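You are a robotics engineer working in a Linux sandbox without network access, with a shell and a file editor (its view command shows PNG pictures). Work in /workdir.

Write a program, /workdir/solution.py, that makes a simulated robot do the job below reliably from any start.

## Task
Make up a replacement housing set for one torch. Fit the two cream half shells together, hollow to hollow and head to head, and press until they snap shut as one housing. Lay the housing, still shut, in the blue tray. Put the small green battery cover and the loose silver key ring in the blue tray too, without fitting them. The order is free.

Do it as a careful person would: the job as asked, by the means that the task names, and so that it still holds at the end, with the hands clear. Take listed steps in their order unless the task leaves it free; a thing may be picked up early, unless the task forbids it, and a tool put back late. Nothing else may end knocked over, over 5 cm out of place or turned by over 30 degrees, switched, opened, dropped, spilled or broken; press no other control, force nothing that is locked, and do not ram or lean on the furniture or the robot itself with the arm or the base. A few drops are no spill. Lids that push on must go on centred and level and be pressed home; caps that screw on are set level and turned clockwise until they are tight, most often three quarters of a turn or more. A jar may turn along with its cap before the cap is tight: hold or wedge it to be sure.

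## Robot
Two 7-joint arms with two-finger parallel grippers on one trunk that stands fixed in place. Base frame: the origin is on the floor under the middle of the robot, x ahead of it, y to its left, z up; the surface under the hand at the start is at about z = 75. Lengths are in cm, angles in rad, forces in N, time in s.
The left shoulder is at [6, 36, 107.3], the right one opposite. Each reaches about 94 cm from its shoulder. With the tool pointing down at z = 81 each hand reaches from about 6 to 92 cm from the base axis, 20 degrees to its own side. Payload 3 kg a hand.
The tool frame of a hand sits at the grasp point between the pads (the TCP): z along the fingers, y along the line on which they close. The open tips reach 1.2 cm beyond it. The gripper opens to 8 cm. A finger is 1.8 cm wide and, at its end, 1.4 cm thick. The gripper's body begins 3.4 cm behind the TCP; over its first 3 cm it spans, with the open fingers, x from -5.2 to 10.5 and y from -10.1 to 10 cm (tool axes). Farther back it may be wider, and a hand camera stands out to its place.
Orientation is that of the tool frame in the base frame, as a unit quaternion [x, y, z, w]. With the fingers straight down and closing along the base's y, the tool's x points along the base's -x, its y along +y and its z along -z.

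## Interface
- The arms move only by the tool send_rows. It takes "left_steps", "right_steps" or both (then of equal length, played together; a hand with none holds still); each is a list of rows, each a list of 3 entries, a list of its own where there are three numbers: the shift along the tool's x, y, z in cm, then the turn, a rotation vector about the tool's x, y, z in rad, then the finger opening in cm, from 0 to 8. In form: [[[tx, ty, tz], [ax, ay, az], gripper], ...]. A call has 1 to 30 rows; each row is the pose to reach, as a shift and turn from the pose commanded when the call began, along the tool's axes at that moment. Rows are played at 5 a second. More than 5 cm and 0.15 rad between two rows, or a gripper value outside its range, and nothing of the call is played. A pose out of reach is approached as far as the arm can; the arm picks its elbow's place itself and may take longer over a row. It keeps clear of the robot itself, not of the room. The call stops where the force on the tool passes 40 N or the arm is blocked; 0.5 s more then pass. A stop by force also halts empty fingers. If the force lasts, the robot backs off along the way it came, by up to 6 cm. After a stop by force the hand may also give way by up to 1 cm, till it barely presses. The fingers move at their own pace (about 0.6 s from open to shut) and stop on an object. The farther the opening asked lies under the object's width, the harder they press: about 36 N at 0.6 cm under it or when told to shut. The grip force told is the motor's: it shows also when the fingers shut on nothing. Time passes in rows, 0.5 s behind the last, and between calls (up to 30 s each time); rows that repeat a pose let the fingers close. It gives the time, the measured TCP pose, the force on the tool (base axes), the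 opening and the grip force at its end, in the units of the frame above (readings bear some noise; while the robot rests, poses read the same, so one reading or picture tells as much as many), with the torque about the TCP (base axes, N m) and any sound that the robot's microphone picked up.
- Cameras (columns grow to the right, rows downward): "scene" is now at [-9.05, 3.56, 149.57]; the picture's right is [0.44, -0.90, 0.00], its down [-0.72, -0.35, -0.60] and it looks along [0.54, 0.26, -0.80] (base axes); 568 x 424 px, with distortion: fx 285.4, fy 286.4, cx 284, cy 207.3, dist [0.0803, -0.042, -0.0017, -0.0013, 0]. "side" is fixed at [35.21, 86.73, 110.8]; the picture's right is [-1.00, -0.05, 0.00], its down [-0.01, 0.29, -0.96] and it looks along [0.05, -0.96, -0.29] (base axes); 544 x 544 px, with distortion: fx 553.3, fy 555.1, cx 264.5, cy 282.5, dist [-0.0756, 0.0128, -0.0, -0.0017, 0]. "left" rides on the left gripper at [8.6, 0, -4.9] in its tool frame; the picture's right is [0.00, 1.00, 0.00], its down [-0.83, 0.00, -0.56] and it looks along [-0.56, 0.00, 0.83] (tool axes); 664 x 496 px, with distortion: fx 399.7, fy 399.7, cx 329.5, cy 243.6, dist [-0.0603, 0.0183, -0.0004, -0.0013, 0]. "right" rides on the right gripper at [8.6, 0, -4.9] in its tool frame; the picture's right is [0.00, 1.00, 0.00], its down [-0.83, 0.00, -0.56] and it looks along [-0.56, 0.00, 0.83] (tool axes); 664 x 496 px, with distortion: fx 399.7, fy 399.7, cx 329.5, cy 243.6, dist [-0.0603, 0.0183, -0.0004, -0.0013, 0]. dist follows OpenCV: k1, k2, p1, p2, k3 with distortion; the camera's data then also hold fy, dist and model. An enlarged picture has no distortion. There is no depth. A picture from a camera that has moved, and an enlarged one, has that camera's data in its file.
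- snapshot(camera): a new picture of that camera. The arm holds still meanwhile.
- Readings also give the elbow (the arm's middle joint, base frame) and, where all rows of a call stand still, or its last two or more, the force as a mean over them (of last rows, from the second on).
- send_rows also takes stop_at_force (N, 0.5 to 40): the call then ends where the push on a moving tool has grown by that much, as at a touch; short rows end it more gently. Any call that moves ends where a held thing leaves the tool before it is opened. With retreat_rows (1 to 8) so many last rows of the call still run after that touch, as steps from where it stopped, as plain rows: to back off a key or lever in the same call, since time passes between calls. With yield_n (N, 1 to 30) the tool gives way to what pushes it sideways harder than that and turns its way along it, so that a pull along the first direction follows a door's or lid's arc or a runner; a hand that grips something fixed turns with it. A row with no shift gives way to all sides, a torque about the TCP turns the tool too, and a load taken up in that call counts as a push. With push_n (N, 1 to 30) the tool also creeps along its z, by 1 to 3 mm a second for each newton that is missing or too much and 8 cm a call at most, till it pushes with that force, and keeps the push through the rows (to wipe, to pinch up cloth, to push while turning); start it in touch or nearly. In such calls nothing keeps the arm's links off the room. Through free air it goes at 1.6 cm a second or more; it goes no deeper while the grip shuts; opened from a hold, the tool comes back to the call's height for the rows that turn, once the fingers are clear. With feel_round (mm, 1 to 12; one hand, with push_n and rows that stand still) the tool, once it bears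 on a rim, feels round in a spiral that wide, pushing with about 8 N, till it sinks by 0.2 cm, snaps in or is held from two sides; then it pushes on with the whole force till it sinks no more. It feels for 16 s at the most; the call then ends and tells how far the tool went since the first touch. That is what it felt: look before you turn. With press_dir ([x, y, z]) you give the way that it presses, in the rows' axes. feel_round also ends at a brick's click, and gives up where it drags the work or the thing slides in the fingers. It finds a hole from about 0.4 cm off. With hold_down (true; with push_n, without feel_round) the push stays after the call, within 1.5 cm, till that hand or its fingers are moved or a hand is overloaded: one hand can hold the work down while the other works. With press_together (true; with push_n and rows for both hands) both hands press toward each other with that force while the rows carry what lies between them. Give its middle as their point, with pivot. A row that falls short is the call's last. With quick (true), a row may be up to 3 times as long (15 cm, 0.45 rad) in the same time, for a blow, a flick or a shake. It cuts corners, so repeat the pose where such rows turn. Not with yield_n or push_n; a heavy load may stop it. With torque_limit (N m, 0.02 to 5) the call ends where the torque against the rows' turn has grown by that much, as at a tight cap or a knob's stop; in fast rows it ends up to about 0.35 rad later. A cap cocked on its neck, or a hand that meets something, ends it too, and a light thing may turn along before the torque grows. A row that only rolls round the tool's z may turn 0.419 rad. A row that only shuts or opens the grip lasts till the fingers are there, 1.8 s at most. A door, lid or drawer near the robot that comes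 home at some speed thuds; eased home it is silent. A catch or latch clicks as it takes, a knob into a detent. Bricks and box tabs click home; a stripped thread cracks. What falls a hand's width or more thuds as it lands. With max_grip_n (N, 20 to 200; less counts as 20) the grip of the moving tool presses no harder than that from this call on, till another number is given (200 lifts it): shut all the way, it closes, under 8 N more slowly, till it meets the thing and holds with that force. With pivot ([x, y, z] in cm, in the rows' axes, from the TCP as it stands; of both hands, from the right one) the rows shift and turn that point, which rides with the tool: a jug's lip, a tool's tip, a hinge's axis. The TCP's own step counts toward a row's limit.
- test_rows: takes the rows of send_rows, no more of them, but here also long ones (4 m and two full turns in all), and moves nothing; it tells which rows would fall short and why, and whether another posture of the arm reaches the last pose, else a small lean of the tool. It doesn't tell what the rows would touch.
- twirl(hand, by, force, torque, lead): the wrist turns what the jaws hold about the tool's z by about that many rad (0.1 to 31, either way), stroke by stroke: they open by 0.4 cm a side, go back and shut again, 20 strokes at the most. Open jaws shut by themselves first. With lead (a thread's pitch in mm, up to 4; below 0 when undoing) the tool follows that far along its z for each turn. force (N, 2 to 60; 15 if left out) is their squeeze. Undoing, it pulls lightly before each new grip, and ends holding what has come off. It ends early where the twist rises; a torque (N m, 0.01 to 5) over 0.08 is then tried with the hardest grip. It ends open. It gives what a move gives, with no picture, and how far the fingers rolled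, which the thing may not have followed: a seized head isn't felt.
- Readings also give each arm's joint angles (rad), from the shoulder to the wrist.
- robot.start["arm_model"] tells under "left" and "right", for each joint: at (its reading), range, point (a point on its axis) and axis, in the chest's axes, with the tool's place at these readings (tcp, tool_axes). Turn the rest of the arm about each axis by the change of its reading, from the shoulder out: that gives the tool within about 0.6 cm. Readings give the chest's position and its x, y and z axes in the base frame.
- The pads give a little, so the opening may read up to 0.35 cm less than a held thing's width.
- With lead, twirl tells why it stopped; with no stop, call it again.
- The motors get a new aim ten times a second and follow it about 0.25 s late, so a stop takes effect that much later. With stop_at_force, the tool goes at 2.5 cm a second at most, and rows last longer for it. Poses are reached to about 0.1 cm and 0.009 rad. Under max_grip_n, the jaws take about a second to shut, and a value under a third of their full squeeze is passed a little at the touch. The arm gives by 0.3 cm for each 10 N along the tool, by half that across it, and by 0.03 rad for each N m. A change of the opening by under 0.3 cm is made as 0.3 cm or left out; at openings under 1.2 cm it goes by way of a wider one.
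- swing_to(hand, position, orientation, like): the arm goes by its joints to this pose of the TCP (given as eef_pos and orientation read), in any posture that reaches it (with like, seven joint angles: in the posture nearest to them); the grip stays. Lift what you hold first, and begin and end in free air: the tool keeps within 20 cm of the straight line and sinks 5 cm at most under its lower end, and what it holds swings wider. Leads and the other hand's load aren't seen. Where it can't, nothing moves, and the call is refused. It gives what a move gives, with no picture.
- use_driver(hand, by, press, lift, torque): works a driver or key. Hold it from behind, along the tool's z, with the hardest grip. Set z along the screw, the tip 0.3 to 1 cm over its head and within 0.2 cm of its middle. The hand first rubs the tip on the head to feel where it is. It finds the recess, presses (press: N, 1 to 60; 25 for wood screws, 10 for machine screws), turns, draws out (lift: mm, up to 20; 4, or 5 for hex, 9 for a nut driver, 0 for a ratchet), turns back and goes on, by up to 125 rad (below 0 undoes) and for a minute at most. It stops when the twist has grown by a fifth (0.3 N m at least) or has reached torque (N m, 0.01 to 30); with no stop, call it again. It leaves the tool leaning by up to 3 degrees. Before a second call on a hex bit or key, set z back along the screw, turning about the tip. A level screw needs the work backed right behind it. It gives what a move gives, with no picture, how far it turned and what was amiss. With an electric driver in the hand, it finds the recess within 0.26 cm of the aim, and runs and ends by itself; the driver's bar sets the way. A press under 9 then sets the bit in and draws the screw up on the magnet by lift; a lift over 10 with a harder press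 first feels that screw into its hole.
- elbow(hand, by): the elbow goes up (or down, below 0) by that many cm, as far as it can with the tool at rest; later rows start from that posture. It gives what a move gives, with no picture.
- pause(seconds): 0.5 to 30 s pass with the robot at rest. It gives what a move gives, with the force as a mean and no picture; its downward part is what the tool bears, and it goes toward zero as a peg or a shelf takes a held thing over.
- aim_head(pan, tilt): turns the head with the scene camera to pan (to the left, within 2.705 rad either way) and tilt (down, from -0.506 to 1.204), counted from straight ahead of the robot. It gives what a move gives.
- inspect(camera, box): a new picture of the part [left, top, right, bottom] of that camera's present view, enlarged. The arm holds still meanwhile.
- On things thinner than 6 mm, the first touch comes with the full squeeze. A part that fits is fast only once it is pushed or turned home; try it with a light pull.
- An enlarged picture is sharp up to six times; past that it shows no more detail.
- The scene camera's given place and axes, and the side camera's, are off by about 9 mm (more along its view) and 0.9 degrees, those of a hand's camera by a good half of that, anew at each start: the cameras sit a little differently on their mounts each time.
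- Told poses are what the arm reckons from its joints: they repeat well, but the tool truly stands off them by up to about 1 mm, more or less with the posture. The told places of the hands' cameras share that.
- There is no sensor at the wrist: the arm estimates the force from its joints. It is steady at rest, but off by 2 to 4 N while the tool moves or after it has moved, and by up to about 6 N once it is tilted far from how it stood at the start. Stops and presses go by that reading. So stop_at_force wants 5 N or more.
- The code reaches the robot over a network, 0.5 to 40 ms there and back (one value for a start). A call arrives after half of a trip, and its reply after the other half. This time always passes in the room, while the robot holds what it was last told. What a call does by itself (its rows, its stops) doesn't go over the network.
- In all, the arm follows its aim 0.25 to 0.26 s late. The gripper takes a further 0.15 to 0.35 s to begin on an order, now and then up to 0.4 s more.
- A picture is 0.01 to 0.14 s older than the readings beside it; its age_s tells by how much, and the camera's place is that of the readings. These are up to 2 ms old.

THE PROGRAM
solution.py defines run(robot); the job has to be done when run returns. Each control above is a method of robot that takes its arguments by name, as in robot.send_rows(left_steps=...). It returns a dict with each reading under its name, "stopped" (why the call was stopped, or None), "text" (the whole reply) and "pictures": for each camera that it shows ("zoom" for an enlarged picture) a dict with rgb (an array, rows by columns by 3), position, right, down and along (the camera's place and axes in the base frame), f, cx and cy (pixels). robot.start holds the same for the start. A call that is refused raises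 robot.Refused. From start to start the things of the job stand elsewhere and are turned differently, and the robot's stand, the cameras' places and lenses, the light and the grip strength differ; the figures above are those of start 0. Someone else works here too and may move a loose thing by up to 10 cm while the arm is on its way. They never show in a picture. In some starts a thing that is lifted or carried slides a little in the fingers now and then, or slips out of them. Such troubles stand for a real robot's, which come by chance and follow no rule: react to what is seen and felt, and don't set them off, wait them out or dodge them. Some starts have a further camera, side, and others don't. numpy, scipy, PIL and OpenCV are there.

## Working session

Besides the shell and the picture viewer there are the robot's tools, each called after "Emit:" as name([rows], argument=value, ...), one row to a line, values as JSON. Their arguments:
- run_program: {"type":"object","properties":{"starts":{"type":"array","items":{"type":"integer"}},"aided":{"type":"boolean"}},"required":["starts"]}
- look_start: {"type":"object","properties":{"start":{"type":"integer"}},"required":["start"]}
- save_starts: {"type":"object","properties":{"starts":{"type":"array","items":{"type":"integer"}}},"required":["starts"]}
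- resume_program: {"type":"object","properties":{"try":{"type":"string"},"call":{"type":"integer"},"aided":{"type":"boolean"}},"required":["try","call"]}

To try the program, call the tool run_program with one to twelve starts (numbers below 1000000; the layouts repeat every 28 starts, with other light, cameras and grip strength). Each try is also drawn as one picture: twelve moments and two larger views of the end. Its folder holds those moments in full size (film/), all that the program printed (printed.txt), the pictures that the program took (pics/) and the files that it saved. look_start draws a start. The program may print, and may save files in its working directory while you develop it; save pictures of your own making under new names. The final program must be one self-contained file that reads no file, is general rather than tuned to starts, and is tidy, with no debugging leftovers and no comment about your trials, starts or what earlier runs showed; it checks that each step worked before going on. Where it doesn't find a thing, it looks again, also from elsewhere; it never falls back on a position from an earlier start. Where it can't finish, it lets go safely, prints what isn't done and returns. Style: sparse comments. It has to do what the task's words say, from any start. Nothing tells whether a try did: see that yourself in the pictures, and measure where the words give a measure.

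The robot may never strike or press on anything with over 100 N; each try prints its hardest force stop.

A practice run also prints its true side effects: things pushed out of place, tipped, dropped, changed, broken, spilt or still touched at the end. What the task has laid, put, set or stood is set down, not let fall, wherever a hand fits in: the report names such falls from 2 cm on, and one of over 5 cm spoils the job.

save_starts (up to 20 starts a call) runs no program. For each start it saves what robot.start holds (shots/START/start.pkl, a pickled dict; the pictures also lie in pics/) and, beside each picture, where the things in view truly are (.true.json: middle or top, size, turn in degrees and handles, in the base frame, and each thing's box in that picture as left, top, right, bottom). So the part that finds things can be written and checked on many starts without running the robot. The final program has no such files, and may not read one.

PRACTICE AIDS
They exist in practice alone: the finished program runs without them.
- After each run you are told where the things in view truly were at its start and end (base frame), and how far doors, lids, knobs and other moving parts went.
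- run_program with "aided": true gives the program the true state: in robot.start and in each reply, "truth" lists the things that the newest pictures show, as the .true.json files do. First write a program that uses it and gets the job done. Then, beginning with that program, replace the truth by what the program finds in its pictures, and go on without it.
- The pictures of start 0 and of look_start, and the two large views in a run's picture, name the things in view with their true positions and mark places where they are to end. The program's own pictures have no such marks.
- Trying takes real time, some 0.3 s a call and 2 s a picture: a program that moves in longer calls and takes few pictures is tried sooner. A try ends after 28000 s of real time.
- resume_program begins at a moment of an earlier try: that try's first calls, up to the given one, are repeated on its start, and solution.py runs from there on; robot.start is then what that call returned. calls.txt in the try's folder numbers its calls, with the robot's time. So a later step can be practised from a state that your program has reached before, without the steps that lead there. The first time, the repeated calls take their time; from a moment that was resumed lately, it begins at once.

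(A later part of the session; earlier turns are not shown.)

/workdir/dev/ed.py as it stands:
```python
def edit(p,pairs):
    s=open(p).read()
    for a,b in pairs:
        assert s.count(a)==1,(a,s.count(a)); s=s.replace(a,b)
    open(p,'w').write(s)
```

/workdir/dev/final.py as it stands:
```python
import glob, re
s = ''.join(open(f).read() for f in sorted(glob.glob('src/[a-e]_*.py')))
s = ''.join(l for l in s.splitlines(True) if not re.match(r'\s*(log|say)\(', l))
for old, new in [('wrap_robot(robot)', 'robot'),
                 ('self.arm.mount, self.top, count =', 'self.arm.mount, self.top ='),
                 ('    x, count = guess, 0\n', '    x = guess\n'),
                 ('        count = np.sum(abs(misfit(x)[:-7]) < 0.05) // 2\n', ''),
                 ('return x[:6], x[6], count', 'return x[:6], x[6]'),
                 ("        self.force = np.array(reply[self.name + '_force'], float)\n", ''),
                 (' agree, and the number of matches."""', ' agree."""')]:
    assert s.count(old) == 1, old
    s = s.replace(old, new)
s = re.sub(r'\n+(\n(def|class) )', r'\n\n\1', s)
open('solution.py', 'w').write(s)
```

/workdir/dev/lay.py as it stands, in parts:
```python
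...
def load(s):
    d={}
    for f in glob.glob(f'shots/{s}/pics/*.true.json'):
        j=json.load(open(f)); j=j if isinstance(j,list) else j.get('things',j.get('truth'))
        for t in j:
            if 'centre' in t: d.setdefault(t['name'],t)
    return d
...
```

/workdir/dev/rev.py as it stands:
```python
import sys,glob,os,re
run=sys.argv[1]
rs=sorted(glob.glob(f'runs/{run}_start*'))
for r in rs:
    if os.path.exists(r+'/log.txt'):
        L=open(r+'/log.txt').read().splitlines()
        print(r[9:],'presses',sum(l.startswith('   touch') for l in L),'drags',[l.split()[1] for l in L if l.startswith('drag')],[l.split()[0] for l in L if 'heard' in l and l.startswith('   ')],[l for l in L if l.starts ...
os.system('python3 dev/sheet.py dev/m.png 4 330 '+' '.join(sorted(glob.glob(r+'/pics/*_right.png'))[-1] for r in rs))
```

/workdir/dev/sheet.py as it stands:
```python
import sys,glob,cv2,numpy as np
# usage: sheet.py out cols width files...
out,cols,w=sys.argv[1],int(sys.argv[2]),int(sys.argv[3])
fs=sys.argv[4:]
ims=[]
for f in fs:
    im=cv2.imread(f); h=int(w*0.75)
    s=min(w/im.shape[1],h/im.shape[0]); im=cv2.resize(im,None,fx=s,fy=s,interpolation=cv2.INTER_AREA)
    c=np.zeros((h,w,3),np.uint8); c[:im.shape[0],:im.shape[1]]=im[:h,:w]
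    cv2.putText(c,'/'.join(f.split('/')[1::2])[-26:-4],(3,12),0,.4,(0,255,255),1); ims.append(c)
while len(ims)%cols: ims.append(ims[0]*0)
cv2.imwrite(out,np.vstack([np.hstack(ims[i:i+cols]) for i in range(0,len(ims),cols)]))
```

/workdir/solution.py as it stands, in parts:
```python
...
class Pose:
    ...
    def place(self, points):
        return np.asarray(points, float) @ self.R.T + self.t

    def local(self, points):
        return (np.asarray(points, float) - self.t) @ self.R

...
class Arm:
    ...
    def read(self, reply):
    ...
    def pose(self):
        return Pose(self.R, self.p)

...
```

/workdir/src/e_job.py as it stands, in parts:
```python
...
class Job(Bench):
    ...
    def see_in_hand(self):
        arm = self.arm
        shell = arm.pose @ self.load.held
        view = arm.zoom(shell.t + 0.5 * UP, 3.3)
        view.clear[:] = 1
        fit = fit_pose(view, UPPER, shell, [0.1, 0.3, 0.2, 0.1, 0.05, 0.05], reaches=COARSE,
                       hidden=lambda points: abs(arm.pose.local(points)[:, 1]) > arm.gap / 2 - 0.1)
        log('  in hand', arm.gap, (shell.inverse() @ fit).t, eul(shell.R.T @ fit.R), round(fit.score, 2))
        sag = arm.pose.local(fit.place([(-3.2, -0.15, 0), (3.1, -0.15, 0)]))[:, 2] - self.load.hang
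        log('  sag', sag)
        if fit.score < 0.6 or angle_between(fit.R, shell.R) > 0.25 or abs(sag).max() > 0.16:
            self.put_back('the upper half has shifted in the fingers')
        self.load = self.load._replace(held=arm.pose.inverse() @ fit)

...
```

View /workdir/dev/m.png

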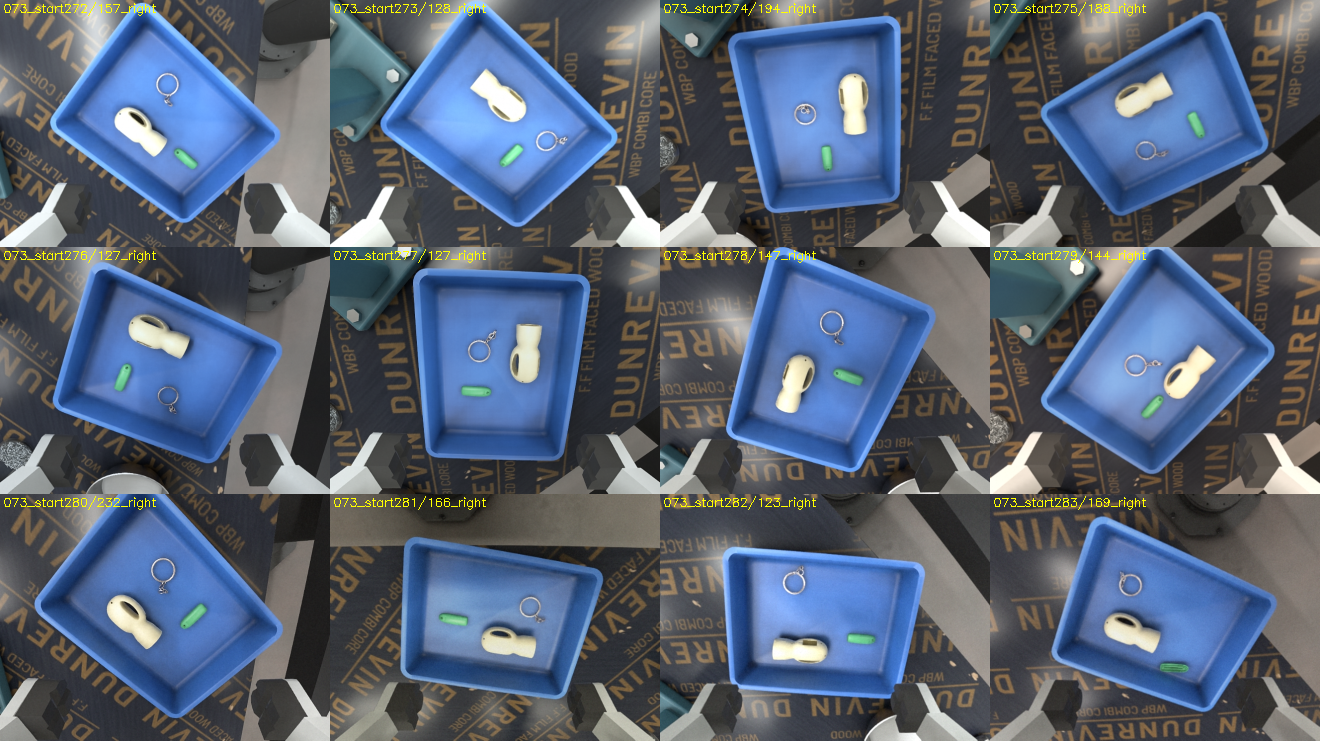

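```bash
cd /workdir && python3 - <<'E'
from dev.ed import edit
edit('src/e_job.py',[
("""        sag = arm.pose.local(fit.place([(-3.2, -0.15, 0), (3.1, -0.15, 0)]))[:, 2] - self.load.hang
""",
"""        sag = shell.local(fit.place([(-3.2, -0.15, 0), (3.1, -0.15, 0)]))[:, 2]
"""),
("abs(sag).max() > 0.16", "abs(sag).max() > 0.14"),
])
E
python3 dev/final.py && python3 -m py_compile solution.py && cp solution.py dev/final_v5.py && rm -rf dev/src_v7 && cp -r src dev/src_v7
md5sum solution.py; wc -l solution.py; awk 'length>120{print FILENAME": "FNR}' solution.py
grep -nE "\b(log|say|spy|eul|wrap_robot|open|truth|pickle)\(" solution.py; grep -n "#" solution.py
python3 -m pyflakes solution.py 2>&1 | head
python3 - <<'E'
import ast,collections,re
s=open('/workdir/solution.py').read(); t=ast.parse(s)
names=collections.Counter(re.findall(r'[A-Za-z_]\w*',s))
defs=set()
for n in ast.walk(t):
    if isinstance(n,(ast.FunctionDef,ast.ClassDef)): defs.add(n.name)
    if isinstance(n,ast.Name) and isinstance(n.ctx,ast.Store): defs.add(n.id)
    if isinstance(n,ast.Attribute) and isinstance(n.ctx,ast.Store): defs.add(n.attr)
print('used once:',[d for d in defs if names[d]==1])
E
grep -n "lower\|cover\|ring\|drag\|TROUBLE" runs/073_start283/log.txt | cut -c1-170 | tail -22
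```

```text
35b5dcffc04b322f1655f0dfb4f799cd  solution.py
1516 solution.py
18:CREAM, BRIGHT, BLUE = (-0.45, 1.4, -0.5), (-0.2, 0.3, 0.4), (-1.0, 0.0, 1.0)  # weights of red, green and blue
24:# Outside of a half shell (x to the head, y to the handle, parting plane z = 0):
25:# radii in 0.1 mm, ring by ring from the tail, each ring from the handle side over the back.
52:HATCH = (-2.0, -0.15, 0.43)  # battery opening: from x, to x, height
89:CUP_HEIGHT, CUP_RESTS = 1.2, [(-0.044, -0.056), (-0.028, -0.39)]  # pitch and roll of a half that lies hollow up
90:# How an upper half may rest on the lower one: shift to the side, roll, height.
773:# Where the camera looks, from how far, and the hand's yaw and lean.
787:# turn: of the closing line from the thing's y; at: in the thing's x and y; tips: height over the floor, or a preload.
798:# held: the thing's pose in the hand; hang: its depth under the TCP; origin: the hand's pose as it took it.
802:LEAD_IN = np.array([-0.03, 0.045, 0])  # to the side from which the pins draw the lower half in
803:TIPPING = -1.3  # the way a half is tipped over, from the arm's bearing
1117:        lengths = (2.4,) if self.in_tray(thing.t) else (2, 3.5, 5, 7)  # the tray may slide along
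1250:        skew = turn('z', -0.008 * held.R[0, 1])  # the oblique view turns the outline a little
1428:        chain = CHAIN if name == 'ring' and not self.in_tray(arm.p) else 0  # it would catch on the rim
1461:            if self.in_tray(thing.t) and (name != 'ring' or tray_shifted):  # fallen in where no hand fits
python3.13: No module named pyflakes
used once: ['__matmul__']
4:{'tray': [([43.8, 8.7], 0.88)], 'shell': [([57.7, -3.2], 0.85), ([49.1, -24.6], 0.82)], 'cover': [([64.1, -7.3], 1.0)], 'ring': [([69.4, -8.5], 0.97)]} [66.5   15.    7
8:     lower True True 1.0
9:fit lower [ 48.987 -24.583  76.135] [133.1  -2.5  -3.5] 1.0 None
14:     lower True True 1.0
15:lower lower [ 48.937 -24.574  76.13 ] [133.   -2.5  -3.3] 1.0 None
24:pick cover [64.046 -7.479 74.927] [58.7  0.   0. ] 0.0 0 None
27:TROUBLE stopped in row 12 (right hand): the held thing left the tool; the commanded pose is now the measured one 67 [45.06 13.71 80.85]
30:pick ring [69.32  -8.415 74.927] [170.   0.   0.] 0 1 None
33:TROUBLE stopped in row 14 (right hand): the held thing left the tool; the commanded pose is now the measured one 88 [48.02 -2.71 81.78]
36:pick ring [50.9   -0.923 74.927] [60.  0.  0.] 3 0 None
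39:TROUBLE stopped in row 16 (right hand): the held thing left the tool; the commanded pose is now the measured one 104 [47.15 12.92 81.92]
42:drag ring [43.892 14.856 74.927] [-0.918 -2.217  0.   ] 0.6 [-0.153 -0.37   0.   ] None
46:pick ring [43.055 12.503 74.927] [0. 0. 0.] 0 0 None
52:check cover [(array([47.4, 15.6, 74.9]), np.float64(0.87))]
53:check ring [(array([43.4,  4.3, 74.9]), np.float64(0.98))]
```

Emit:
run_program(starts=[284,285,286,287,288,289,290,291,292,293,294,295])

```text
start 284: the program ran to its end; ended at 194 s after 114 calls; force stops 0; side effects: none; picture: runs/074_start284/film.png
truly, at the start (base frame, cm): lower shell middle [32.5, -0.9, 75.7], turned -61.0 degrees; blue parts tray top [43.8, 13.5, 75.3], turned 98.0 degrees; battery cover middle [55.6, -13.2, 75.2], turned -49.0 degrees; blue parts tray middle [43.8, 13.5, 77.0], turned 98.0 degrees; key ring middle [54.3, -26.3, 75.1], turned -47.0 degrees; press lever middle [63.9, 26.2, 100.2], turned to -0.0 degrees (shut 0.0, open 100.0); press ram middle [69.0, 22.0, 91.0], slid to -0.0 (shut 0.0, open 5.2); mating upper half middle [47.8, -3.0, 75.7], turned 90.0 degrees; light module middle [68.4, -21.1, 75.7], turned -131.0 degrees; light module middle [68.1, -26.9, 75.5], turned -96.0 degrees; light module middle [71.6, -22.7, 75.7], turned -106.0 degrees; torch button middle [63.0, 36.3, 76.4], slid to -0.0 (shut 0.0, open 0.1); light module middle [72.3, -25.5, 75.7], turned 59.0 degrees; screw jar middle [56.0, 41.0, 78.0], turned 90.0 degrees; torch middle [64.0, 37.0, 76.2], turned 159.0 degrees; light module middle [72.0, -30.9, 75.5], turned -80.0 degrees
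truly, at the end (base frame, cm): lower shell middle [46.2, 11.0, 76.1], turned 8.0 degrees; blue parts tray top [44.0, 13.5, 75.3], turned 98.0 degrees; battery cover middle [39.6, 15.1, 75.6], turned -83.0 degrees; blue parts tray middle [44.0, 13.5, 77.0], turned 98.0 degrees; key ring middle [44.1, 16.1, 75.5], turned -36.0 degrees; mating upper half middle [46.1, 11.5, 77.2], turned 8.0 degrees; press lever middle [63.9, 26.2, 100.2], turned to -0.0 degrees (shut 0.0, open 100.0); press ram middle [69.0, 22.0, 91.0], slid to -0.0 (shut 0.0, open 5.2); screw jar middle [56.0, 41.0, 78.0], turned 90.0 degrees; torch button middle [63.0, 36.3, 76.4], slid to -0.0 (shut 0.0, open 0.1); torch middle [64.0, 37.0, 76.2], turned 159.0 degrees; steel parts dish middle [40.0, 47.0, 76.7], turned 90.0 degrees; pliers middle [39.9, 58.8, 75.8], turned -180.0 degrees; light module middle [68.4, -21.1, 75.7], turned -131.0 degrees
truly, parts that move: press lever turns from 0 (shut) to 100 (open) degrees: -0 at the start, -0 to -0 on the way, -0 at the end; press ram slides from 0 (shut) to 52 (open) mm: -0 at the start, -0 to -0 on the way, -0 at the end; torch button slides from 0 (shut) to 1 (open) mm: -0 at the start, -0 to -0 on the way, -0 at the end; module switch slides from 0 (shut) to 0 (open) mm: -0 at the start, -0 to -0 on the way, -0 at the end; tester power slider slides from 0 (shut) to 10 (open) mm: 0 at the start, 0 to 0 on the way, 0 at the end

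start 285: the program ran to its end; ended at 180 s after 99 calls; force stops 0; side effects: none; picture: runs/074_start285/film.png
truly, at the start (base frame, cm): lower shell middle [42.5, -36.4, 75.7], turned 54.0 degrees; blue parts tray top [49.9, 16.7, 75.3], turned 41.0 degrees; battery cover middle [60.9, -8.8, 75.2], turned 75.0 degrees; blue parts tray middle [49.9, 16.7, 77.0], turned 41.0 degrees; key ring middle [64.2, -20.2, 75.1], turned -120.0 degrees; press lever middle [68.9, 26.2, 100.2], turned to -0.0 degrees (shut 0.0, open 100.0); press ram middle [74.0, 22.0, 91.0], slid to -0.0 (shut 0.0, open 5.2); torch button middle [68.0, 36.3, 76.4], slid to -0.0 (shut 0.0, open 0.1); mating upper half middle [52.8, -3.0, 75.7], turned 90.0 degrees; screw jar middle [61.0, 41.0, 78.0], turned 90.0 degrees; torch middle [69.0, 37.0, 76.2], turned 159.0 degrees; light module middle [73.1, -26.9, 75.5], turned -96.0 degrees; light module middle [73.4, -21.1, 75.7], turned -131.0 degrees; torch middle [72.8, -45.2, 76.2], turned 64.0 degrees; light module middle [77.0, -30.9, 75.5], turned -80.0 degrees; tester power slider middle [85.3, 39.9, 81.7], slid to 0.0 (shut 0.0, open 1.0)
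truly, at the end (base frame, cm): lower shell middle [48.7, 13.1, 76.1], turned 131.0 degrees; blue parts tray top [49.9, 16.7, 75.3], turned 41.0 degrees; battery cover middle [48.0, 20.4, 75.6], turned 130.0 degrees; blue parts tray middle [49.9, 16.7, 77.0], turned 41.0 degrees; key ring middle [52.6, 16.5, 75.5], turned -99.0 degrees; mating upper half middle [48.4, 12.8, 77.2], turned 131.0 degrees; press lever middle [68.9, 26.2, 100.2], turned to -0.0 degrees (shut 0.0, open 100.0); press ram middle [74.0, 22.0, 91.0], slid to -0.0 (shut 0.0, open 5.2); screw jar middle [61.0, 41.0, 78.0], turned 90.0 degrees; torch button middle [68.0, 36.3, 76.4], slid to -0.0 (shut 0.0, open 0.1); torch middle [69.0, 37.0, 76.2], turned 159.0 degrees; steel parts dish middle [45.0, 47.0, 76.7], turned 90.0 degrees; pliers middle [44.9, 58.8, 75.8], turned -180.0 degrees; tester power slider middle [85.3, 39.9, 81.7], slid to 0.0 (shut 0.0, open 1.0); light tester middle [91.0, 37.0, 78.1], turned 90.0 degrees
truly, parts that move: press lever turns from 0 (shut) to 100 (open) degrees: -0 at the start, -0 to -0 on the way, -0 at the end; press ram slides from 0 (shut) to 52 (open) mm: -0 at the start, -0 to -0 on the way, -0 at the end; torch button slides from 0 (shut) to 1 (open) mm: -0 at the start, -0 to -0 on the way, -0 at the end; tester power slider slides from 0 (shut) to 10 (open) mm: 0 at the start, 0 to 0 on the way, 0 at the end; module switch slides from 0 (shut) to 0 (open) mm: -0 at the start, -0 to -0 on the way, -0 at the end

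start 286: the program ran to its end; ended at 210 s after 130 calls; force stops 0; side effects: none; picture: runs/074_start286/film.png
truly, at the start (base frame, cm): lower shell middle [41.9, -12.2, 75.7], turned 126.0 degrees; blue parts tray top [42.4, 28.4, 75.3], turned 98.0 degrees; battery cover middle [66.5, -7.4, 75.2], turned -137.0 degrees; blue parts tray middle [42.4, 28.4, 77.0], turned 98.0 degrees; key ring middle [61.3, -15.6, 75.1], turned 24.0 degrees; press lever middle [68.9, 26.2, 100.2], turned to -0.0 degrees (shut 0.0, open 100.0); light module middle [73.4, -21.1, 75.7], turned -131.0 degrees; light module middle [76.6, -22.7, 75.7], turned -106.0 degrees; light module middle [73.1, -27.0, 75.5], turned -96.0 degrees; light module middle [77.3, -25.5, 75.7], turned 59.0 degrees; light module middle [81.3, -23.7, 75.7], turned -144.0 degrees; light module middle [83.0, -21.3, 75.8], turned -68.0 degrees; light module middle [77.0, -30.9, 75.5], turned -80.0 degrees; light module middle [81.5, -27.5, 75.7], turned -95.0 degrees; light module middle [84.8, -15.3, 75.5], turned 100.0 degrees; light module middle [85.0, -21.4, 75.7], turned -45.0 degrees
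truly, at the end (base frame, cm): lower shell middle [44.8, 25.1, 76.1], turned -172.0 degrees; blue parts tray top [42.4, 28.4, 75.3], turned 98.0 degrees; battery cover middle [39.1, 29.9, 75.6], turned -82.0 degrees; blue parts tray middle [42.4, 28.4, 77.0], turned 98.0 degrees; key ring middle [45.0, 30.5, 75.5], turned 151.0 degrees; mating upper half middle [44.8, 24.6, 77.2], turned -172.0 degrees; steel parts dish middle [45.0, 47.0, 76.7], turned 90.0 degrees; screw jar middle [61.0, 41.0, 78.0], turned 90.0 degrees; press lever middle [68.9, 26.2, 100.2], turned to -0.0 degrees (shut 0.0, open 100.0); torch button middle [68.0, 36.2, 76.4], slid to -0.0 (shut 0.0, open 0.1); torch middle [69.0, 37.0, 76.2], turned 159.0 degrees; press ram middle [74.0, 22.0, 91.0], slid to -0.0 (shut 0.0, open 5.2); pliers middle [44.9, 58.8, 75.8], turned 180.0 degrees; kitchen scale middle [71.0, 54.0, 75.9], turned 90.0 degrees
truly, parts that move: press lever turns from 0 (shut) to 100 (open) degrees: -0 at the start, -0 to -0 on the way, -0 at the end; press ram slides from 0 (shut) to 52 (open) mm: -0 at the start, -0 to -0 on the way, -0 at the end; torch button slides from 0 (shut) to 1 (open) mm: -0 at the start, -0 to -0 on the way, -0 at the end; tester power slider slides from 0 (shut) to 10 (open) mm: 0 at the start, 0 to 0 on the way, 0 at the end; module switch slides from 0 (shut) to 0 (open) mm: -0 at the start, -0 to -0 on the way, -0 at the end
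Trying again: stopped in row 6 (right hand): the held thing left the tool; the commanded pose is now the measured one
Trying again: the cover is not seen where it lay

start 287: the program ran to its end; ended at 169 s after 102 calls; force stops 0; side effects: none; picture: runs/074_start287/film.png
truly, at the start (base frame, cm): lower shell middle [47.9, -10.9, 75.7], turned 13.0 degrees; blue parts tray top [47.0, 16.1, 75.3], turned 135.0 degrees; battery cover middle [69.2, -9.3, 75.2], turned -138.0 degrees; blue parts tray middle [47.0, 16.1, 77.0], turned 135.0 degrees; key ring middle [68.1, -22.5, 75.1], turned -165.0 degrees; press lever middle [73.9, 21.2, 100.2], turned to -0.0 degrees (shut 0.0, open 100.0); press ram middle [79.0, 17.0, 91.0], slid to -0.0 (shut 0.0, open 5.2); screw jar middle [66.0, 36.0, 78.0], turned 90.0 degrees; steel parts dish middle [50.0, 42.0, 76.7], turned 90.0 degrees; torch button middle [73.0, 31.3, 76.4], slid to -0.0 (shut 0.0, open 0.1); torch middle [74.0, 32.0, 76.2], turned 159.0 degrees; mating upper half middle [57.8, -8.0, 75.7], turned 90.0 degrees; light module middle [78.4, -26.1, 75.7], turned -131.0 degrees; light module middle [78.1, -31.9, 75.5], turned -96.0 degrees; pliers middle [49.9, 53.8, 75.8], turned -180.0 degrees; light module middle [81.6, -27.7, 75.7], turned -106.0 degrees
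truly, at the end (base frame, cm): lower shell middle [43.8, 18.0, 76.1], turned 46.0 degrees; blue parts tray top [47.0, 16.1, 75.3], turned 135.0 degrees; battery cover middle [52.0, 18.5, 75.6], turned -136.0 degrees; blue parts tray middle [47.0, 16.1, 77.0], turned 135.0 degrees; key ring middle [47.0, 11.9, 75.5], turned 9.0 degrees; mating upper half middle [43.4, 18.3, 77.2], turned 46.0 degrees; press lever middle [73.9, 21.2, 100.2], turned to -0.0 degrees (shut 0.0, open 100.0); steel parts dish middle [50.0, 42.0, 76.7], turned 90.0 degrees; screw jar middle [66.0, 36.0, 78.0], turned 90.0 degrees; press ram middle [79.0, 17.0, 91.0], slid to -0.0 (shut 0.0, open 5.2); torch button middle [73.0, 31.3, 76.4], slid to -0.0 (shut 0.0, open 0.1); torch middle [74.0, 32.0, 76.2], turned 159.0 degrees; pliers middle [49.9, 53.8, 75.8], turned -180.0 degrees
truly, parts that move: press lever turns from 0 (shut) to 100 (open) degrees: -0 at the start, -0 to -0 on the way, -0 at the end; press ram slides from 0 (shut) to 52 (open) mm: -0 at the start, -0 to -0 on the way, -0 at the end; torch button slides from 0 (shut) to 1 (open) mm: -0 at the start, -0 to -0 on the way, -0 at the end; tester power slider slides from 0 (shut) to 10 (open) mm: 0 at the start, 0 to 0 on the way, 0 at the end

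start 288: the program ran to its end; ended at 217 s after 124 calls; force stops 0; side effects: none; picture: runs/074_start288/film.png
truly, at the start (base frame, cm): lower shell middle [34.9, -20.2, 75.7], turned 59.0 degrees; blue parts tray top [40.5, 24.1, 75.3], turned 76.0 degrees; battery cover middle [64.9, -10.0, 75.2], turned -140.0 degrees; blue parts tray middle [40.5, 24.1, 77.0], turned 76.0 degrees; key ring middle [64.0, -23.2, 75.1], turned 138.0 degrees; press lever middle [68.9, 21.2, 100.2], turned to -0.0 degrees (shut 0.0, open 100.0); press ram middle [74.0, 17.0, 91.0], slid to -0.0 (shut 0.0, open 5.2); screw jar middle [61.0, 36.0, 78.0], turned 90.0 degrees; torch button middle [68.0, 31.3, 76.4], slid to -0.0 (shut 0.0, open 0.1); torch middle [69.0, 32.0, 76.2], turned 159.0 degrees; steel parts dish middle [45.0, 42.0, 76.7], turned 90.0 degrees; mating upper half middle [52.8, -8.0, 75.7], turned 90.0 degrees; tester power slider middle [85.3, 34.9, 81.7], slid to 0.0 (shut 0.0, open 1.0); kitchen scale middle [71.0, 49.0, 75.9], turned 90.0 degrees; pliers middle [44.9, 53.8, 75.8], turned -180.0 degrees; light tester middle [91.0, 32.0, 78.1], turned 90.0 degrees
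truly, at the end (base frame, cm): lower shell middle [41.4, 20.3, 76.1], turned -13.0 degrees; blue parts tray top [40.3, 24.2, 75.3], turned 76.0 degrees; battery cover middle [38.9, 26.8, 75.6], turned -104.0 degrees; blue parts tray middle [40.3, 24.2, 77.0], turned 76.0 degrees; key ring middle [43.6, 25.3, 75.5], turned 130.0 degrees; mating upper half middle [41.5, 20.8, 77.2], turned -13.0 degrees; steel parts dish middle [45.0, 42.0, 76.7], turned 90.0 degrees; screw jar middle [61.0, 36.0, 78.0], turned 90.0 degrees; press lever middle [68.9, 21.2, 100.2], turned to -0.0 degrees (shut 0.0, open 100.0); torch button middle [68.0, 31.3, 76.4], slid to -0.0 (shut 0.0, open 0.1); torch middle [69.0, 32.0, 76.2], turned 159.0 degrees; press ram middle [74.0, 17.0, 91.0], slid to -0.0 (shut 0.0, open 5.2); pliers middle [44.9, 53.8, 75.8], turned -180.0 degrees; kitchen scale middle [71.0, 49.0, 75.9], turned 90.0 degrees
truly, parts that move: press lever turns from 0 (shut) to 100 (open) degrees: -0 at the start, -0 to -0 on the way, -0 at the end; press ram slides from 0 (shut) to 52 (open) mm: -0 at the start, -0 to -0 on the way, -0 at the end; torch button slides from 0 (shut) to 1 (open) mm: -0 at the start, -0 to -0 on the way, -0 at the end; tester power slider slides from 0 (shut) to 10 (open) mm: 0 at the start, 0 to 0 on the way, 0 at the end; module switch slides from 0 (shut) to 0 (open) mm: -0 at the start, -0 to -0 on the way, -0 at the end

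start 289: the program ran to its end; ended at 178 s after 101 calls; force stops 0; side effects: none; picture: runs/074_start289/film.png
truly, at the start (base frame, cm): lower shell middle [54.8, 8.6, 75.7], turned -2.0 degrees; blue parts tray top [40.5, 28.4, 75.3], turned -102.0 degrees; battery cover middle [59.8, -5.0, 75.2], turned -128.0 degrees; blue parts tray middle [40.5, 28.4, 77.0], turned -102.0 degrees; key ring middle [67.1, -12.3, 75.1], turned 108.0 degrees; press lever middle [68.9, 26.2, 100.2], turned to -0.0 degrees (shut 0.0, open 100.0); mating upper half middle [52.8, -3.0, 75.7], turned 90.0 degrees; press ram middle [74.0, 22.0, 91.0], slid to -0.0 (shut 0.0, open 5.2); light module middle [73.4, -21.1, 75.7], turned -131.0 degrees; screw jar middle [61.0, 41.0, 78.0], turned 90.0 degrees; steel parts dish middle [45.0, 47.0, 76.7], turned 90.0 degrees; light module middle [73.1, -26.9, 75.5], turned -96.0 degrees; light module middle [76.6, -22.7, 75.7], turned -106.0 degrees; light module middle [77.3, -25.5, 75.7], turned 59.0 degrees; torch middle [69.0, 37.0, 76.2], turned 159.0 degrees; light module middle [77.0, -30.9, 75.5], turned -80.0 degrees
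truly, at the end (base frame, cm): lower shell middle [41.9, 25.4, 76.1], turned -11.0 degrees; blue parts tray top [40.5, 28.4, 75.3], turned -102.0 degrees; battery cover middle [44.0, 31.1, 75.6], turned -103.0 degrees; blue parts tray middle [40.5, 28.4, 77.0], turned -102.0 degrees; key ring middle [38.3, 32.3, 75.5], turned 96.0 degrees; mating upper half middle [42.0, 25.9, 77.2], turned -11.0 degrees; steel parts dish middle [45.0, 47.0, 76.7], turned 90.0 degrees; screw jar middle [61.0, 41.0, 78.0], turned 90.0 degrees; press lever middle [68.9, 26.2, 100.2], turned to -0.0 degrees (shut 0.0, open 100.0); torch middle [69.0, 37.0, 76.2], turned 159.0 degrees; press ram middle [74.0, 22.0, 91.0], slid to -0.0 (shut 0.0, open 5.2); pliers middle [44.9, 58.8, 75.8], turned -180.0 degrees; kitchen scale middle [71.0, 54.0, 75.9], turned 90.0 degrees
truly, parts that move: press lever turns from 0 (shut) to 100 (open) degrees: -0 at the start, -0 to -0 on the way, -0 at the end; press ram slides from 0 (shut) to 52 (open) mm: -0 at the start, -0 to -0 on the way, -0 at the end; torch button slides from 0 (shut) to 1 (open) mm: -0 at the start, -0 to -0 on the way, -0 at the end; tester power slider slides from 0 (shut) to 10 (open) mm: 0 at the start, 0 to 0 on the way, 0 at the end; module switch slides from 0 (shut) to 0 (open) mm: -0 at the start, -0 to -0 on the way, -0 at the end

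start 290: the program ran to its end; ended at 251 s after 149 calls; force stops 0; side effects: none; picture: runs/074_start290/film.png
truly, at the start (base frame, cm): lower shell middle [57.7, -27.4, 75.7], turned 104.0 degrees; blue parts tray top [55.0, 23.5, 75.3], turned -119.0 degrees; battery cover middle [65.8, -11.5, 75.2], turned 2.0 degrees; blue parts tray middle [55.0, 23.5, 77.0], turned -119.0 degrees; key ring middle [73.4, -11.8, 75.1], turned 145.0 degrees; press lever middle [73.9, 31.2, 100.2], turned to -0.0 degrees (shut 0.0, open 100.0); press ram middle [79.0, 27.0, 91.0], slid to -0.0 (shut 0.0, open 5.2); mating upper half middle [57.8, 2.0, 75.7], turned 90.0 degrees; torch button middle [73.0, 41.2, 76.4], slid to -0.0 (shut 0.0, open 0.1); torch middle [74.0, 42.0, 76.2], turned 159.0 degrees; screw jar middle [66.0, 46.0, 78.0], turned 90.0 degrees; light module middle [78.1, -22.0, 75.5], turned -96.0 degrees; light module middle [78.4, -16.1, 75.7], turned -131.0 degrees; tester power slider middle [90.3, 44.9, 81.7], slid to 0.0 (shut 0.0, open 1.0); steel parts dish middle [50.0, 52.0, 76.7], turned 90.0 degrees; light tester middle [96.0, 42.0, 78.1], turned 90.0 degrees
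truly, at the end (base frame, cm): lower shell middle [54.2, 20.0, 76.1], turned 151.0 degrees; blue parts tray top [55.0, 23.5, 75.3], turned -119.0 degrees; battery cover middle [51.1, 26.8, 75.6], turned 151.0 degrees; blue parts tray middle [55.0, 23.5, 77.0], turned -119.0 degrees; key ring middle [49.1, 23.3, 75.5], turned -154.0 degrees; mating upper half middle [54.0, 19.6, 77.2], turned 151.0 degrees; press lever middle [73.9, 31.2, 100.2], turned to -0.0 degrees (shut 0.0, open 100.0); press ram middle [79.0, 27.0, 91.0], slid to -0.0 (shut 0.0, open 5.2); screw jar middle [66.0, 46.0, 78.0], turned 90.0 degrees; torch button middle [73.0, 41.2, 76.4], slid to -0.0 (shut 0.0, open 0.1); torch middle [74.0, 42.0, 76.2], turned 159.0 degrees; steel parts dish middle [50.0, 52.0, 76.7], turned 90.0 degrees; tester power slider middle [90.3, 44.9, 81.7], slid to 0.0 (shut 0.0, open 1.0); light tester middle [96.0, 42.0, 78.1], turned 90.0 degrees; kitchen scale middle [76.0, 59.0, 75.9], turned 90.0 degrees; pliers middle [49.9, 63.8, 75.8], turned 180.0 degrees
truly, parts that move: press lever turns from 0 (shut) to 100 (open) degrees: -0 at the start, -0 to -0 on the way, -0 at the end; press ram slides from 0 (shut) to 52 (open) mm: -0 at the start, -0 to -0 on the way, -0 at the end; torch button slides from 0 (shut) to 1 (open) mm: -0 at the start, -0 to -0 on the way, -0 at the end; tester power slider slides from 0 (shut) to 10 (open) mm: 0 at the start, 0 to 0 on the way, 0 at the end; module switch slides from 0 (shut) to 0 (open) mm: -0 at the start, -0 to -0 on the way, -0 at the end
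Trying again: stopped in row 11 (right hand): the held thing left the tool; the commanded pose is now the measured one
Trying again: stopped in row 5 (right hand): the held thing left the tool; the commanded pose is now the measured one

start 291: the program ran to its end; ended at 178 s after 101 calls; force stops 0; side effects: none; picture: runs/074_start291/film.png
truly, at the start (base frame, cm): lower shell middle [57.5, -16.6, 75.7], turned -40.0 degrees; blue parts tray top [52.6, 13.2, 75.3], turned 46.0 degrees; battery cover middle [64.8, -6.8, 75.2], turned -77.0 degrees; blue parts tray middle [52.6, 13.2, 77.0], turned 46.0 degrees; key ring middle [71.1, -11.1, 75.1], turned 139.0 degrees; press lever middle [73.9, 21.2, 100.2], turned to -0.0 degrees (shut 0.0, open 100.0); light module middle [78.1, -32.0, 75.5], turned -96.0 degrees; light module middle [78.4, -26.1, 75.7], turned -131.0 degrees; steel parts dish middle [50.0, 42.0, 76.7], turned 90.0 degrees; light module middle [81.6, -27.7, 75.7], turned -106.0 degrees; light module middle [82.3, -30.5, 75.7], turned 59.0 degrees; screw jar middle [66.0, 36.0, 78.0], turned 90.0 degrees; light module middle [82.0, -35.9, 75.5], turned -80.0 degrees; mating upper half middle [57.8, -8.0, 75.7], turned 90.0 degrees; press ram middle [79.0, 17.0, 91.0], slid to -0.0 (shut 0.0, open 5.2); light module middle [86.3, -28.7, 75.7], turned -144.0 degrees
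truly, at the end (base frame, cm): lower shell middle [52.8, 9.8, 76.1], turned -43.0 degrees; blue parts tray top [52.6, 13.2, 75.3], turned 46.0 degrees; battery cover middle [51.2, 17.4, 75.6], turned -44.0 degrees; blue parts tray middle [52.6, 13.2, 77.0], turned 46.0 degrees; key ring middle [56.4, 13.8, 75.5], turned 86.0 degrees; mating upper half middle [53.1, 10.2, 77.2], turned -43.0 degrees; press lever middle [73.9, 21.2, 100.2], turned to -0.0 degrees (shut 0.0, open 100.0); press ram middle [79.0, 17.0, 91.0], slid to -0.0 (shut 0.0, open 5.2); screw jar middle [66.0, 36.0, 78.0], turned 90.0 degrees; torch button middle [73.0, 31.2, 76.4], slid to -0.0 (shut 0.0, open 0.1); torch middle [74.0, 32.0, 76.2], turned 159.0 degrees; steel parts dish middle [50.0, 42.0, 76.7], turned 90.0 degrees; pliers middle [49.9, 53.8, 75.8], turned 180.0 degrees; tester power slider middle [90.3, 34.9, 81.7], slid to 0.0 (shut 0.0, open 1.0)
truly, parts that move: press lever turns from 0 (shut) to 100 (open) degrees: -0 at the start, -0 to -0 on the way, -0 at the end; press ram slides from 0 (shut) to 52 (open) mm: -0 at the start, -0 to -0 on the way, -0 at the end; torch button slides from 0 (shut) to 1 (open) mm: -0 at the start, -0 to -0 on the way, -0 at the end; tester power slider slides from 0 (shut) to 10 (open) mm: 0 at the start, 0 to 0 on the way, 0 at the end

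start 292: the program ran to its end; ended at 227 s after 129 calls; force stops 0; side effects: none; picture: runs/074_start292/film.png
truly, at the start (base frame, cm): lower shell middle [32.6, -16.2, 75.7], turned -26.0 degrees; blue parts tray top [44.5, 15.5, 75.3], turned 7.0 degrees; battery cover middle [55.8, -19.3, 75.2], turned 28.0 degrees; blue parts tray middle [44.5, 15.5, 77.0], turned 7.0 degrees; key ring middle [58.9, -32.0, 75.1], turned 80.0 degrees; press lever middle [63.9, 26.2, 100.2], turned to -0.0 degrees (shut 0.0, open 100.0); press ram middle [69.0, 22.0, 91.0], slid to -0.0 (shut 0.0, open 5.2); mating upper half middle [47.8, -3.0, 75.7], turned 90.0 degrees; light module middle [68.1, -27.0, 75.5], turned -96.0 degrees; light module middle [68.4, -21.1, 75.7], turned -131.0 degrees; torch button middle [63.0, 36.2, 76.4], slid to -0.0 (shut 0.0, open 0.1); light module middle [72.3, -25.5, 75.7], turned 59.0 degrees; light module middle [72.0, -30.9, 75.5], turned -80.0 degrees; light module middle [71.6, -22.7, 75.7], turned -106.0 degrees; screw jar middle [56.0, 41.0, 78.0], turned 90.0 degrees; torch middle [64.0, 37.0, 76.2], turned 159.0 degrees
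truly, at the end (base frame, cm): lower shell middle [40.8, 17.2, 76.1], turned 98.0 degrees; blue parts tray top [44.6, 15.6, 75.3], turned 7.0 degrees; battery cover middle [46.1, 11.8, 75.6], turned 97.0 degrees; blue parts tray middle [44.6, 15.6, 77.0], turned 7.0 degrees; key ring middle [46.9, 19.0, 75.7], turned -60.0 degrees; mating upper half middle [40.4, 17.1, 77.2], turned 98.0 degrees; press lever middle [63.9, 26.2, 100.2], turned to -0.0 degrees (shut 0.0, open 100.0); press ram middle [69.0, 22.0, 91.0], slid to -0.0 (shut 0.0, open 5.2); screw jar middle [56.0, 41.0, 78.0], turned 90.0 degrees; torch button middle [63.0, 36.2, 76.4], slid to -0.0 (shut 0.0, open 0.1); torch middle [64.0, 37.0, 76.2], turned 159.0 degrees; steel parts dish middle [40.0, 47.0, 76.7], turned 90.0 degrees; pliers middle [39.9, 58.8, 75.8], turned 180.0 degrees; light tester middle [86.0, 37.0, 78.1], turned 90.0 degrees
truly, parts that move: press lever turns from 0 (shut) to 100 (open) degrees: -0 at the start, -0 to -0 on the way, -0 at the end; press ram slides from 0 (shut) to 52 (open) mm: -0 at the start, -0 to -0 on the way, -0 at the end; torch button slides from 0 (shut) to 1 (open) mm: -0 at the start, -0 to -0 on the way, -0 at the end; module switch slides from 0 (shut) to 0 (open) mm: -0 at the start, -0 to -0 on the way, -0 at the end
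Trying again: stopped in row 17 (right hand): the held thing left the tool; the commanded pose is now the measured one

start 293: the program ran to its end; ended at 207 s after 127 calls; force stops 0; side effects: none; picture: runs/074_start293/film.png
truly, at the start (base frame, cm): lower shell middle [51.2, -18.5, 75.7], turned 134.0 degrees; blue parts tray top [42.7, 24.8, 75.3], turned 88.0 degrees; battery cover middle [68.2, -6.5, 75.2], turned 136.0 degrees; blue parts tray middle [42.7, 24.8, 77.0], turned 88.0 degrees; key ring middle [63.6, -4.5, 75.1], turned -99.0 degrees; press lever middle [68.9, 26.2, 100.2], turned to -0.0 degrees (shut 0.0, open 100.0); light module middle [73.1, -26.9, 75.5], turned -96.0 degrees; light module middle [73.4, -21.1, 75.7], turned -131.0 degrees; press ram middle [74.0, 22.0, 91.0], slid to -0.0 (shut 0.0, open 5.2); light module middle [77.3, -25.5, 75.7], turned 59.0 degrees; light module middle [76.6, -22.7, 75.7], turned -106.0 degrees; light module middle [77.0, -30.9, 75.5], turned -80.0 degrees; light module middle [81.5, -27.5, 75.7], turned -95.0 degrees; light module middle [81.3, -23.7, 75.7], turned -144.0 degrees; screw jar middle [61.0, 41.0, 78.0], turned 90.0 degrees; steel parts dish middle [45.0, 47.0, 76.7], turned 90.0 degrees
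truly, at the end (base frame, cm): lower shell middle [43.6, 21.4, 76.1], turned 179.0 degrees; blue parts tray top [42.7, 24.9, 75.3], turned 88.0 degrees; battery cover middle [46.8, 27.5, 75.6], turned 89.0 degrees; blue parts tray middle [42.7, 24.9, 77.0], turned 88.0 degrees; key ring middle [41.0, 28.0, 75.5], turned -36.0 degrees; mating upper half middle [43.6, 20.9, 77.2], turned 179.0 degrees; steel parts dish middle [45.0, 47.0, 76.7], turned 90.0 degrees; screw jar middle [61.0, 41.0, 78.0], turned 90.0 degrees; press lever middle [68.9, 26.2, 100.2], turned to -0.0 degrees (shut 0.0, open 100.0); press ram middle [74.0, 22.0, 91.0], slid to -0.0 (shut 0.0, open 5.2); torch middle [69.0, 37.0, 76.2], turned 159.0 degrees; pliers middle [44.9, 58.8, 75.8], turned -180.0 degrees; kitchen scale middle [71.0, 54.0, 75.9], turned 90.0 degrees
truly, parts that move: press lever turns from 0 (shut) to 100 (open) degrees: -0 at the start, -0 to -0 on the way, -0 at the end; press ram slides from 0 (shut) to 52 (open) mm: -0 at the start, -0 to -0 on the way, -0 at the end; torch button slides from 0 (shut) to 1 (open) mm: -0 at the start, -0 to -0 on the way, -0 at the end; tester power slider slides from 0 (shut) to 10 (open) mm: 0 at the start, 0 to 0 on the way, 0 at the end
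Trying again: the cover is not seen where it lay
Trying again: stopped in row 11 (right hand): the held thing left the tool; the commanded pose is now the measured one

start 294: the program ran to its end; ended at 322 s after 192 calls; force stops 0; side effects: key ring was dropped, not set down; key ring was let fall 6 cm into its place; picture: runs/074_start294/film.png
truly, at the start (base frame, cm): lower shell middle [34.1, -11.4, 75.7], turned 44.0 degrees; blue parts tray top [36.9, 16.0, 75.3], turned -3.0 degrees; battery cover middle [62.9, 2.9, 75.2], turned 141.0 degrees; blue parts tray middle [36.9, 16.0, 77.0], turned -3.0 degrees; key ring middle [61.2, -4.8, 75.1], turned -114.0 degrees; press lever middle [68.9, 31.2, 100.2], turned to -0.0 degrees (shut 0.0, open 100.0); press ram middle [74.0, 27.0, 91.0], slid to -0.0 (shut 0.0, open 5.2); screw jar middle [61.0, 46.0, 78.0], turned 90.0 degrees; torch button middle [68.0, 41.3, 76.4], slid to -0.0 (shut 0.0, open 0.1); torch middle [69.0, 42.0, 76.2], turned 159.0 degrees; steel parts dish middle [45.0, 52.0, 76.7], turned 90.0 degrees; tester power slider middle [85.3, 44.9, 81.7], slid to 0.0 (shut 0.0, open 1.0); kitchen scale middle [71.0, 59.0, 75.9], turned 90.0 degrees; light tester middle [91.0, 42.0, 78.1], turned 90.0 degrees; light module middle [73.4, -16.1, 75.7], turned -131.0 degrees; light module middle [73.1, -21.9, 75.5], turned -96.0 degrees
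truly, at the end (base frame, cm): lower shell middle [40.0, 19.8, 76.1], turned 89.0 degrees; blue parts tray top [37.6, 17.8, 75.3], turned -2.0 degrees; battery cover middle [39.3, 12.6, 75.6], turned 87.0 degrees; blue parts tray middle [37.6, 17.8, 77.0], turned -2.0 degrees; key ring middle [42.9, 22.1, 75.5], turned -92.0 degrees; mating upper half middle [39.6, 19.8, 77.2], turned 89.0 degrees; press lever middle [68.9, 31.2, 100.2], turned to -0.0 degrees (shut 0.0, open 100.0); press ram middle [74.0, 27.0, 91.0], slid to -0.0 (shut 0.0, open 5.2); steel parts dish middle [45.0, 52.0, 76.7], turned 90.0 degrees; screw jar middle [61.0, 46.0, 78.0], turned 90.0 degrees; pliers middle [44.9, 63.8, 75.8], turned -180.0 degrees; torch button middle [68.0, 41.3, 76.4], slid to -0.0 (shut 0.0, open 0.1); torch middle [69.0, 42.0, 76.2], turned 159.0 degrees
truly, parts that move: press lever turns from 0 (shut) to 100 (open) degrees: -0 at the start, -0 to -0 on the way, -0 at the end; press ram slides from 0 (shut) to 52 (open) mm: -0 at the start, -0 to -0 on the way, -0 at the end; torch button slides from 0 (shut) to 1 (open) mm: -0 at the start, -0 to -0 on the way, -0 at the end; tester power slider slides from 0 (shut) to 10 (open) mm: 0 at the start, 0 to 0 on the way, 0 at the end; module switch slides from 0 (shut) to 0 (open) mm: -0 at the start, -0 to -0 on the way, -0 at the end
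Trying again: stopped in row 6 (right hand): the held thing left the tool; the commanded pose is now the measured one
Trying again: the upper half has shifted in the fingers
Trying again: stopped in row 22 (right hand): the held thing left the tool; the commanded pose is now the measured one

start 295: the program ran to its end; ended at 225 s after 128 calls; force stops 0; side effects: none; picture: runs/074_start295/film.png
truly, at the start (base frame, cm): lower shell middle [29.9, -20.3, 75.7], turned -25.0 degrees; blue parts tray top [36.7, 17.4, 75.3], turned 143.0 degrees; battery cover middle [60.3, -17.3, 75.2], turned 18.0 degrees; blue parts tray middle [36.7, 17.4, 77.0], turned 143.0 degrees; key ring middle [60.3, -21.5, 75.1], turned -27.0 degrees; press lever middle [63.9, 26.2, 100.2], turned to -0.0 degrees (shut 0.0, open 100.0); press ram middle [69.0, 22.0, 91.0], slid to -0.0 (shut 0.0, open 5.2); light module middle [68.1, -27.0, 75.5], turned -96.0 degrees; light module middle [68.4, -21.1, 75.7], turned -131.0 degrees; light module middle [71.6, -22.7, 75.7], turned -106.0 degrees; light module middle [72.3, -25.5, 75.7], turned 59.0 degrees; mating upper half middle [47.8, -3.0, 75.7], turned 90.0 degrees; torch button middle [63.0, 36.2, 76.4], slid to -0.0 (shut 0.0, open 0.1); light module middle [72.0, -30.9, 75.5], turned -80.0 degrees; torch middle [64.0, 37.0, 76.2], turned 159.0 degrees; tester power slider middle [80.3, 39.9, 81.7], slid to 0.0 (shut 0.0, open 1.0)
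truly, at the end (base frame, cm): lower shell middle [33.9, 19.5, 76.1], turned 54.0 degrees; blue parts tray top [36.7, 17.5, 75.3], turned 143.0 degrees; battery cover middle [35.3, 12.2, 75.6], turned 53.0 degrees; blue parts tray middle [36.7, 17.5, 77.0], turned 143.0 degrees; key ring middle [40.4, 17.2, 75.5], turned 17.0 degrees; mating upper half middle [33.6, 19.8, 77.2], turned 54.0 degrees; press lever middle [63.9, 26.2, 100.2], turned to -0.0 degrees (shut 0.0, open 100.0); press ram middle [69.0, 22.0, 91.0], slid to -0.0 (shut 0.0, open 5.2); screw jar middle [56.0, 41.0, 78.0], turned 90.0 degrees; steel parts dish middle [40.0, 47.0, 76.7], turned 90.0 degrees; torch button middle [63.0, 36.2, 76.4], slid to -0.0 (shut 0.0, open 0.1); torch middle [64.0, 37.0, 76.2], turned 159.0 degrees; pliers middle [39.9, 58.8, 75.8], turned 180.0 degrees
truly, parts that move: press lever turns from 0 (shut) to 100 (open) degrees: -0 at the start, -0 to -0 on the way, -0 at the end; press ram slides from 0 (shut) to 52 (open) mm: -0 at the start, -0 to -0 on the way, -0 at the end; torch button slides from 0 (shut) to 1 (open) mm: -0 at the start, -0 to -0 on the way, -0 at the end; tester power slider slides from 0 (shut) to 10 (open) mm: 0 at the start, 0 to 0 on the way, 0 at the end; module switch slides from 0 (shut) to 0 (open) mm: -0 at the start, -0 to -0 on the way, -0 at the end
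```

```bash
cd /workdir && cat runs/074_start294/printed.txt && ls runs/074_start294 runs/074_start294/pics | tail -50 && sed -n '150,200p' runs/074_start294/calls.txt | cut -c1-220; python3 dev/rev.py 074 2>&1 | tail -3
```

```text
Trying again: stopped in row 6 (right hand): the held thing left the tool; the commanded pose is now the measured one
Trying again: the upper half has shifted in the fingers
Trying again: stopped in row 22 (right hand): the held thing left the tool; the commanded pose is now the measured one
073_right.json
073_right.png
074_zoom.json
074_zoom.png
078_zoom.json
078_zoom.png
088_zoom.json
088_zoom.png
089_zoom.json
089_zoom.png
111_zoom.json
111_zoom.png
112_zoom.json
112_zoom.png
124_right.json
124_right.png
125_zoom.json
125_zoom.png
127_right.json
127_right.png
128_zoom.json
128_zoom.png
132_zoom.json
132_zoom.png
141_zoom.json
141_zoom.png
142_zoom.json
142_zoom.png
159_right.json
159_right.png
167_right.json
167_right.png
171_zoom.json
171_zoom.png
183_right.json
183_right.png
191_right.json
191_right.png
194_zoom.json
194_zoom.png
209_right.json
209_right.png
211_right.json
211_right.png
222_right.json
222_right.png
224_right.json
224_right.png
226_right.json
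226_right.png
150 247.5 s send_rows
151 249.2 s send_rows
152 252.2 s send_rows
153 252.2 s snapshot
154 254.3 s send_rows
155 256.1 s send_rows
156 257.8 s send_rows
157 259.5 s send_rows
158 260.7 s send_rows
159 264.0 s send_rows
160 264.0 s snapshot
161 265.4 s send_rows
162 266.9 s send_rows
163 267.0 s inspect
164 268.7 s send_rows
165 269.6 s send_rows
166 272.7 s send_rows
167 273.6 s send_rows
168 276.5 s send_rows
169 278.4 s send_rows
170 280.2 s send_rows
171 285.4 s send_rows
172 286.5 s send_rows
173 287.6 s send_rows
174 289.8 s send_rows
175 291.5 s send_rows
176 291.5 s snapshot
177 293.9 s send_rows
178 293.9 s snapshot
179 300.3 s send_rows
180 302.7 s send_rows
181 304.3 s send_rows
182 309.4 s send_rows
183 311.7 s send_rows
184 312.8 s send_rows
185 314.3 s send_rows
186 315.0 s send_rows
187 318.8 s send_rows
188 318.8 s snapshot
189 320.6 s send_rows
190 320.6 s snapshot
191 322.0 s send_rows
192 322.0 s snapshot
```

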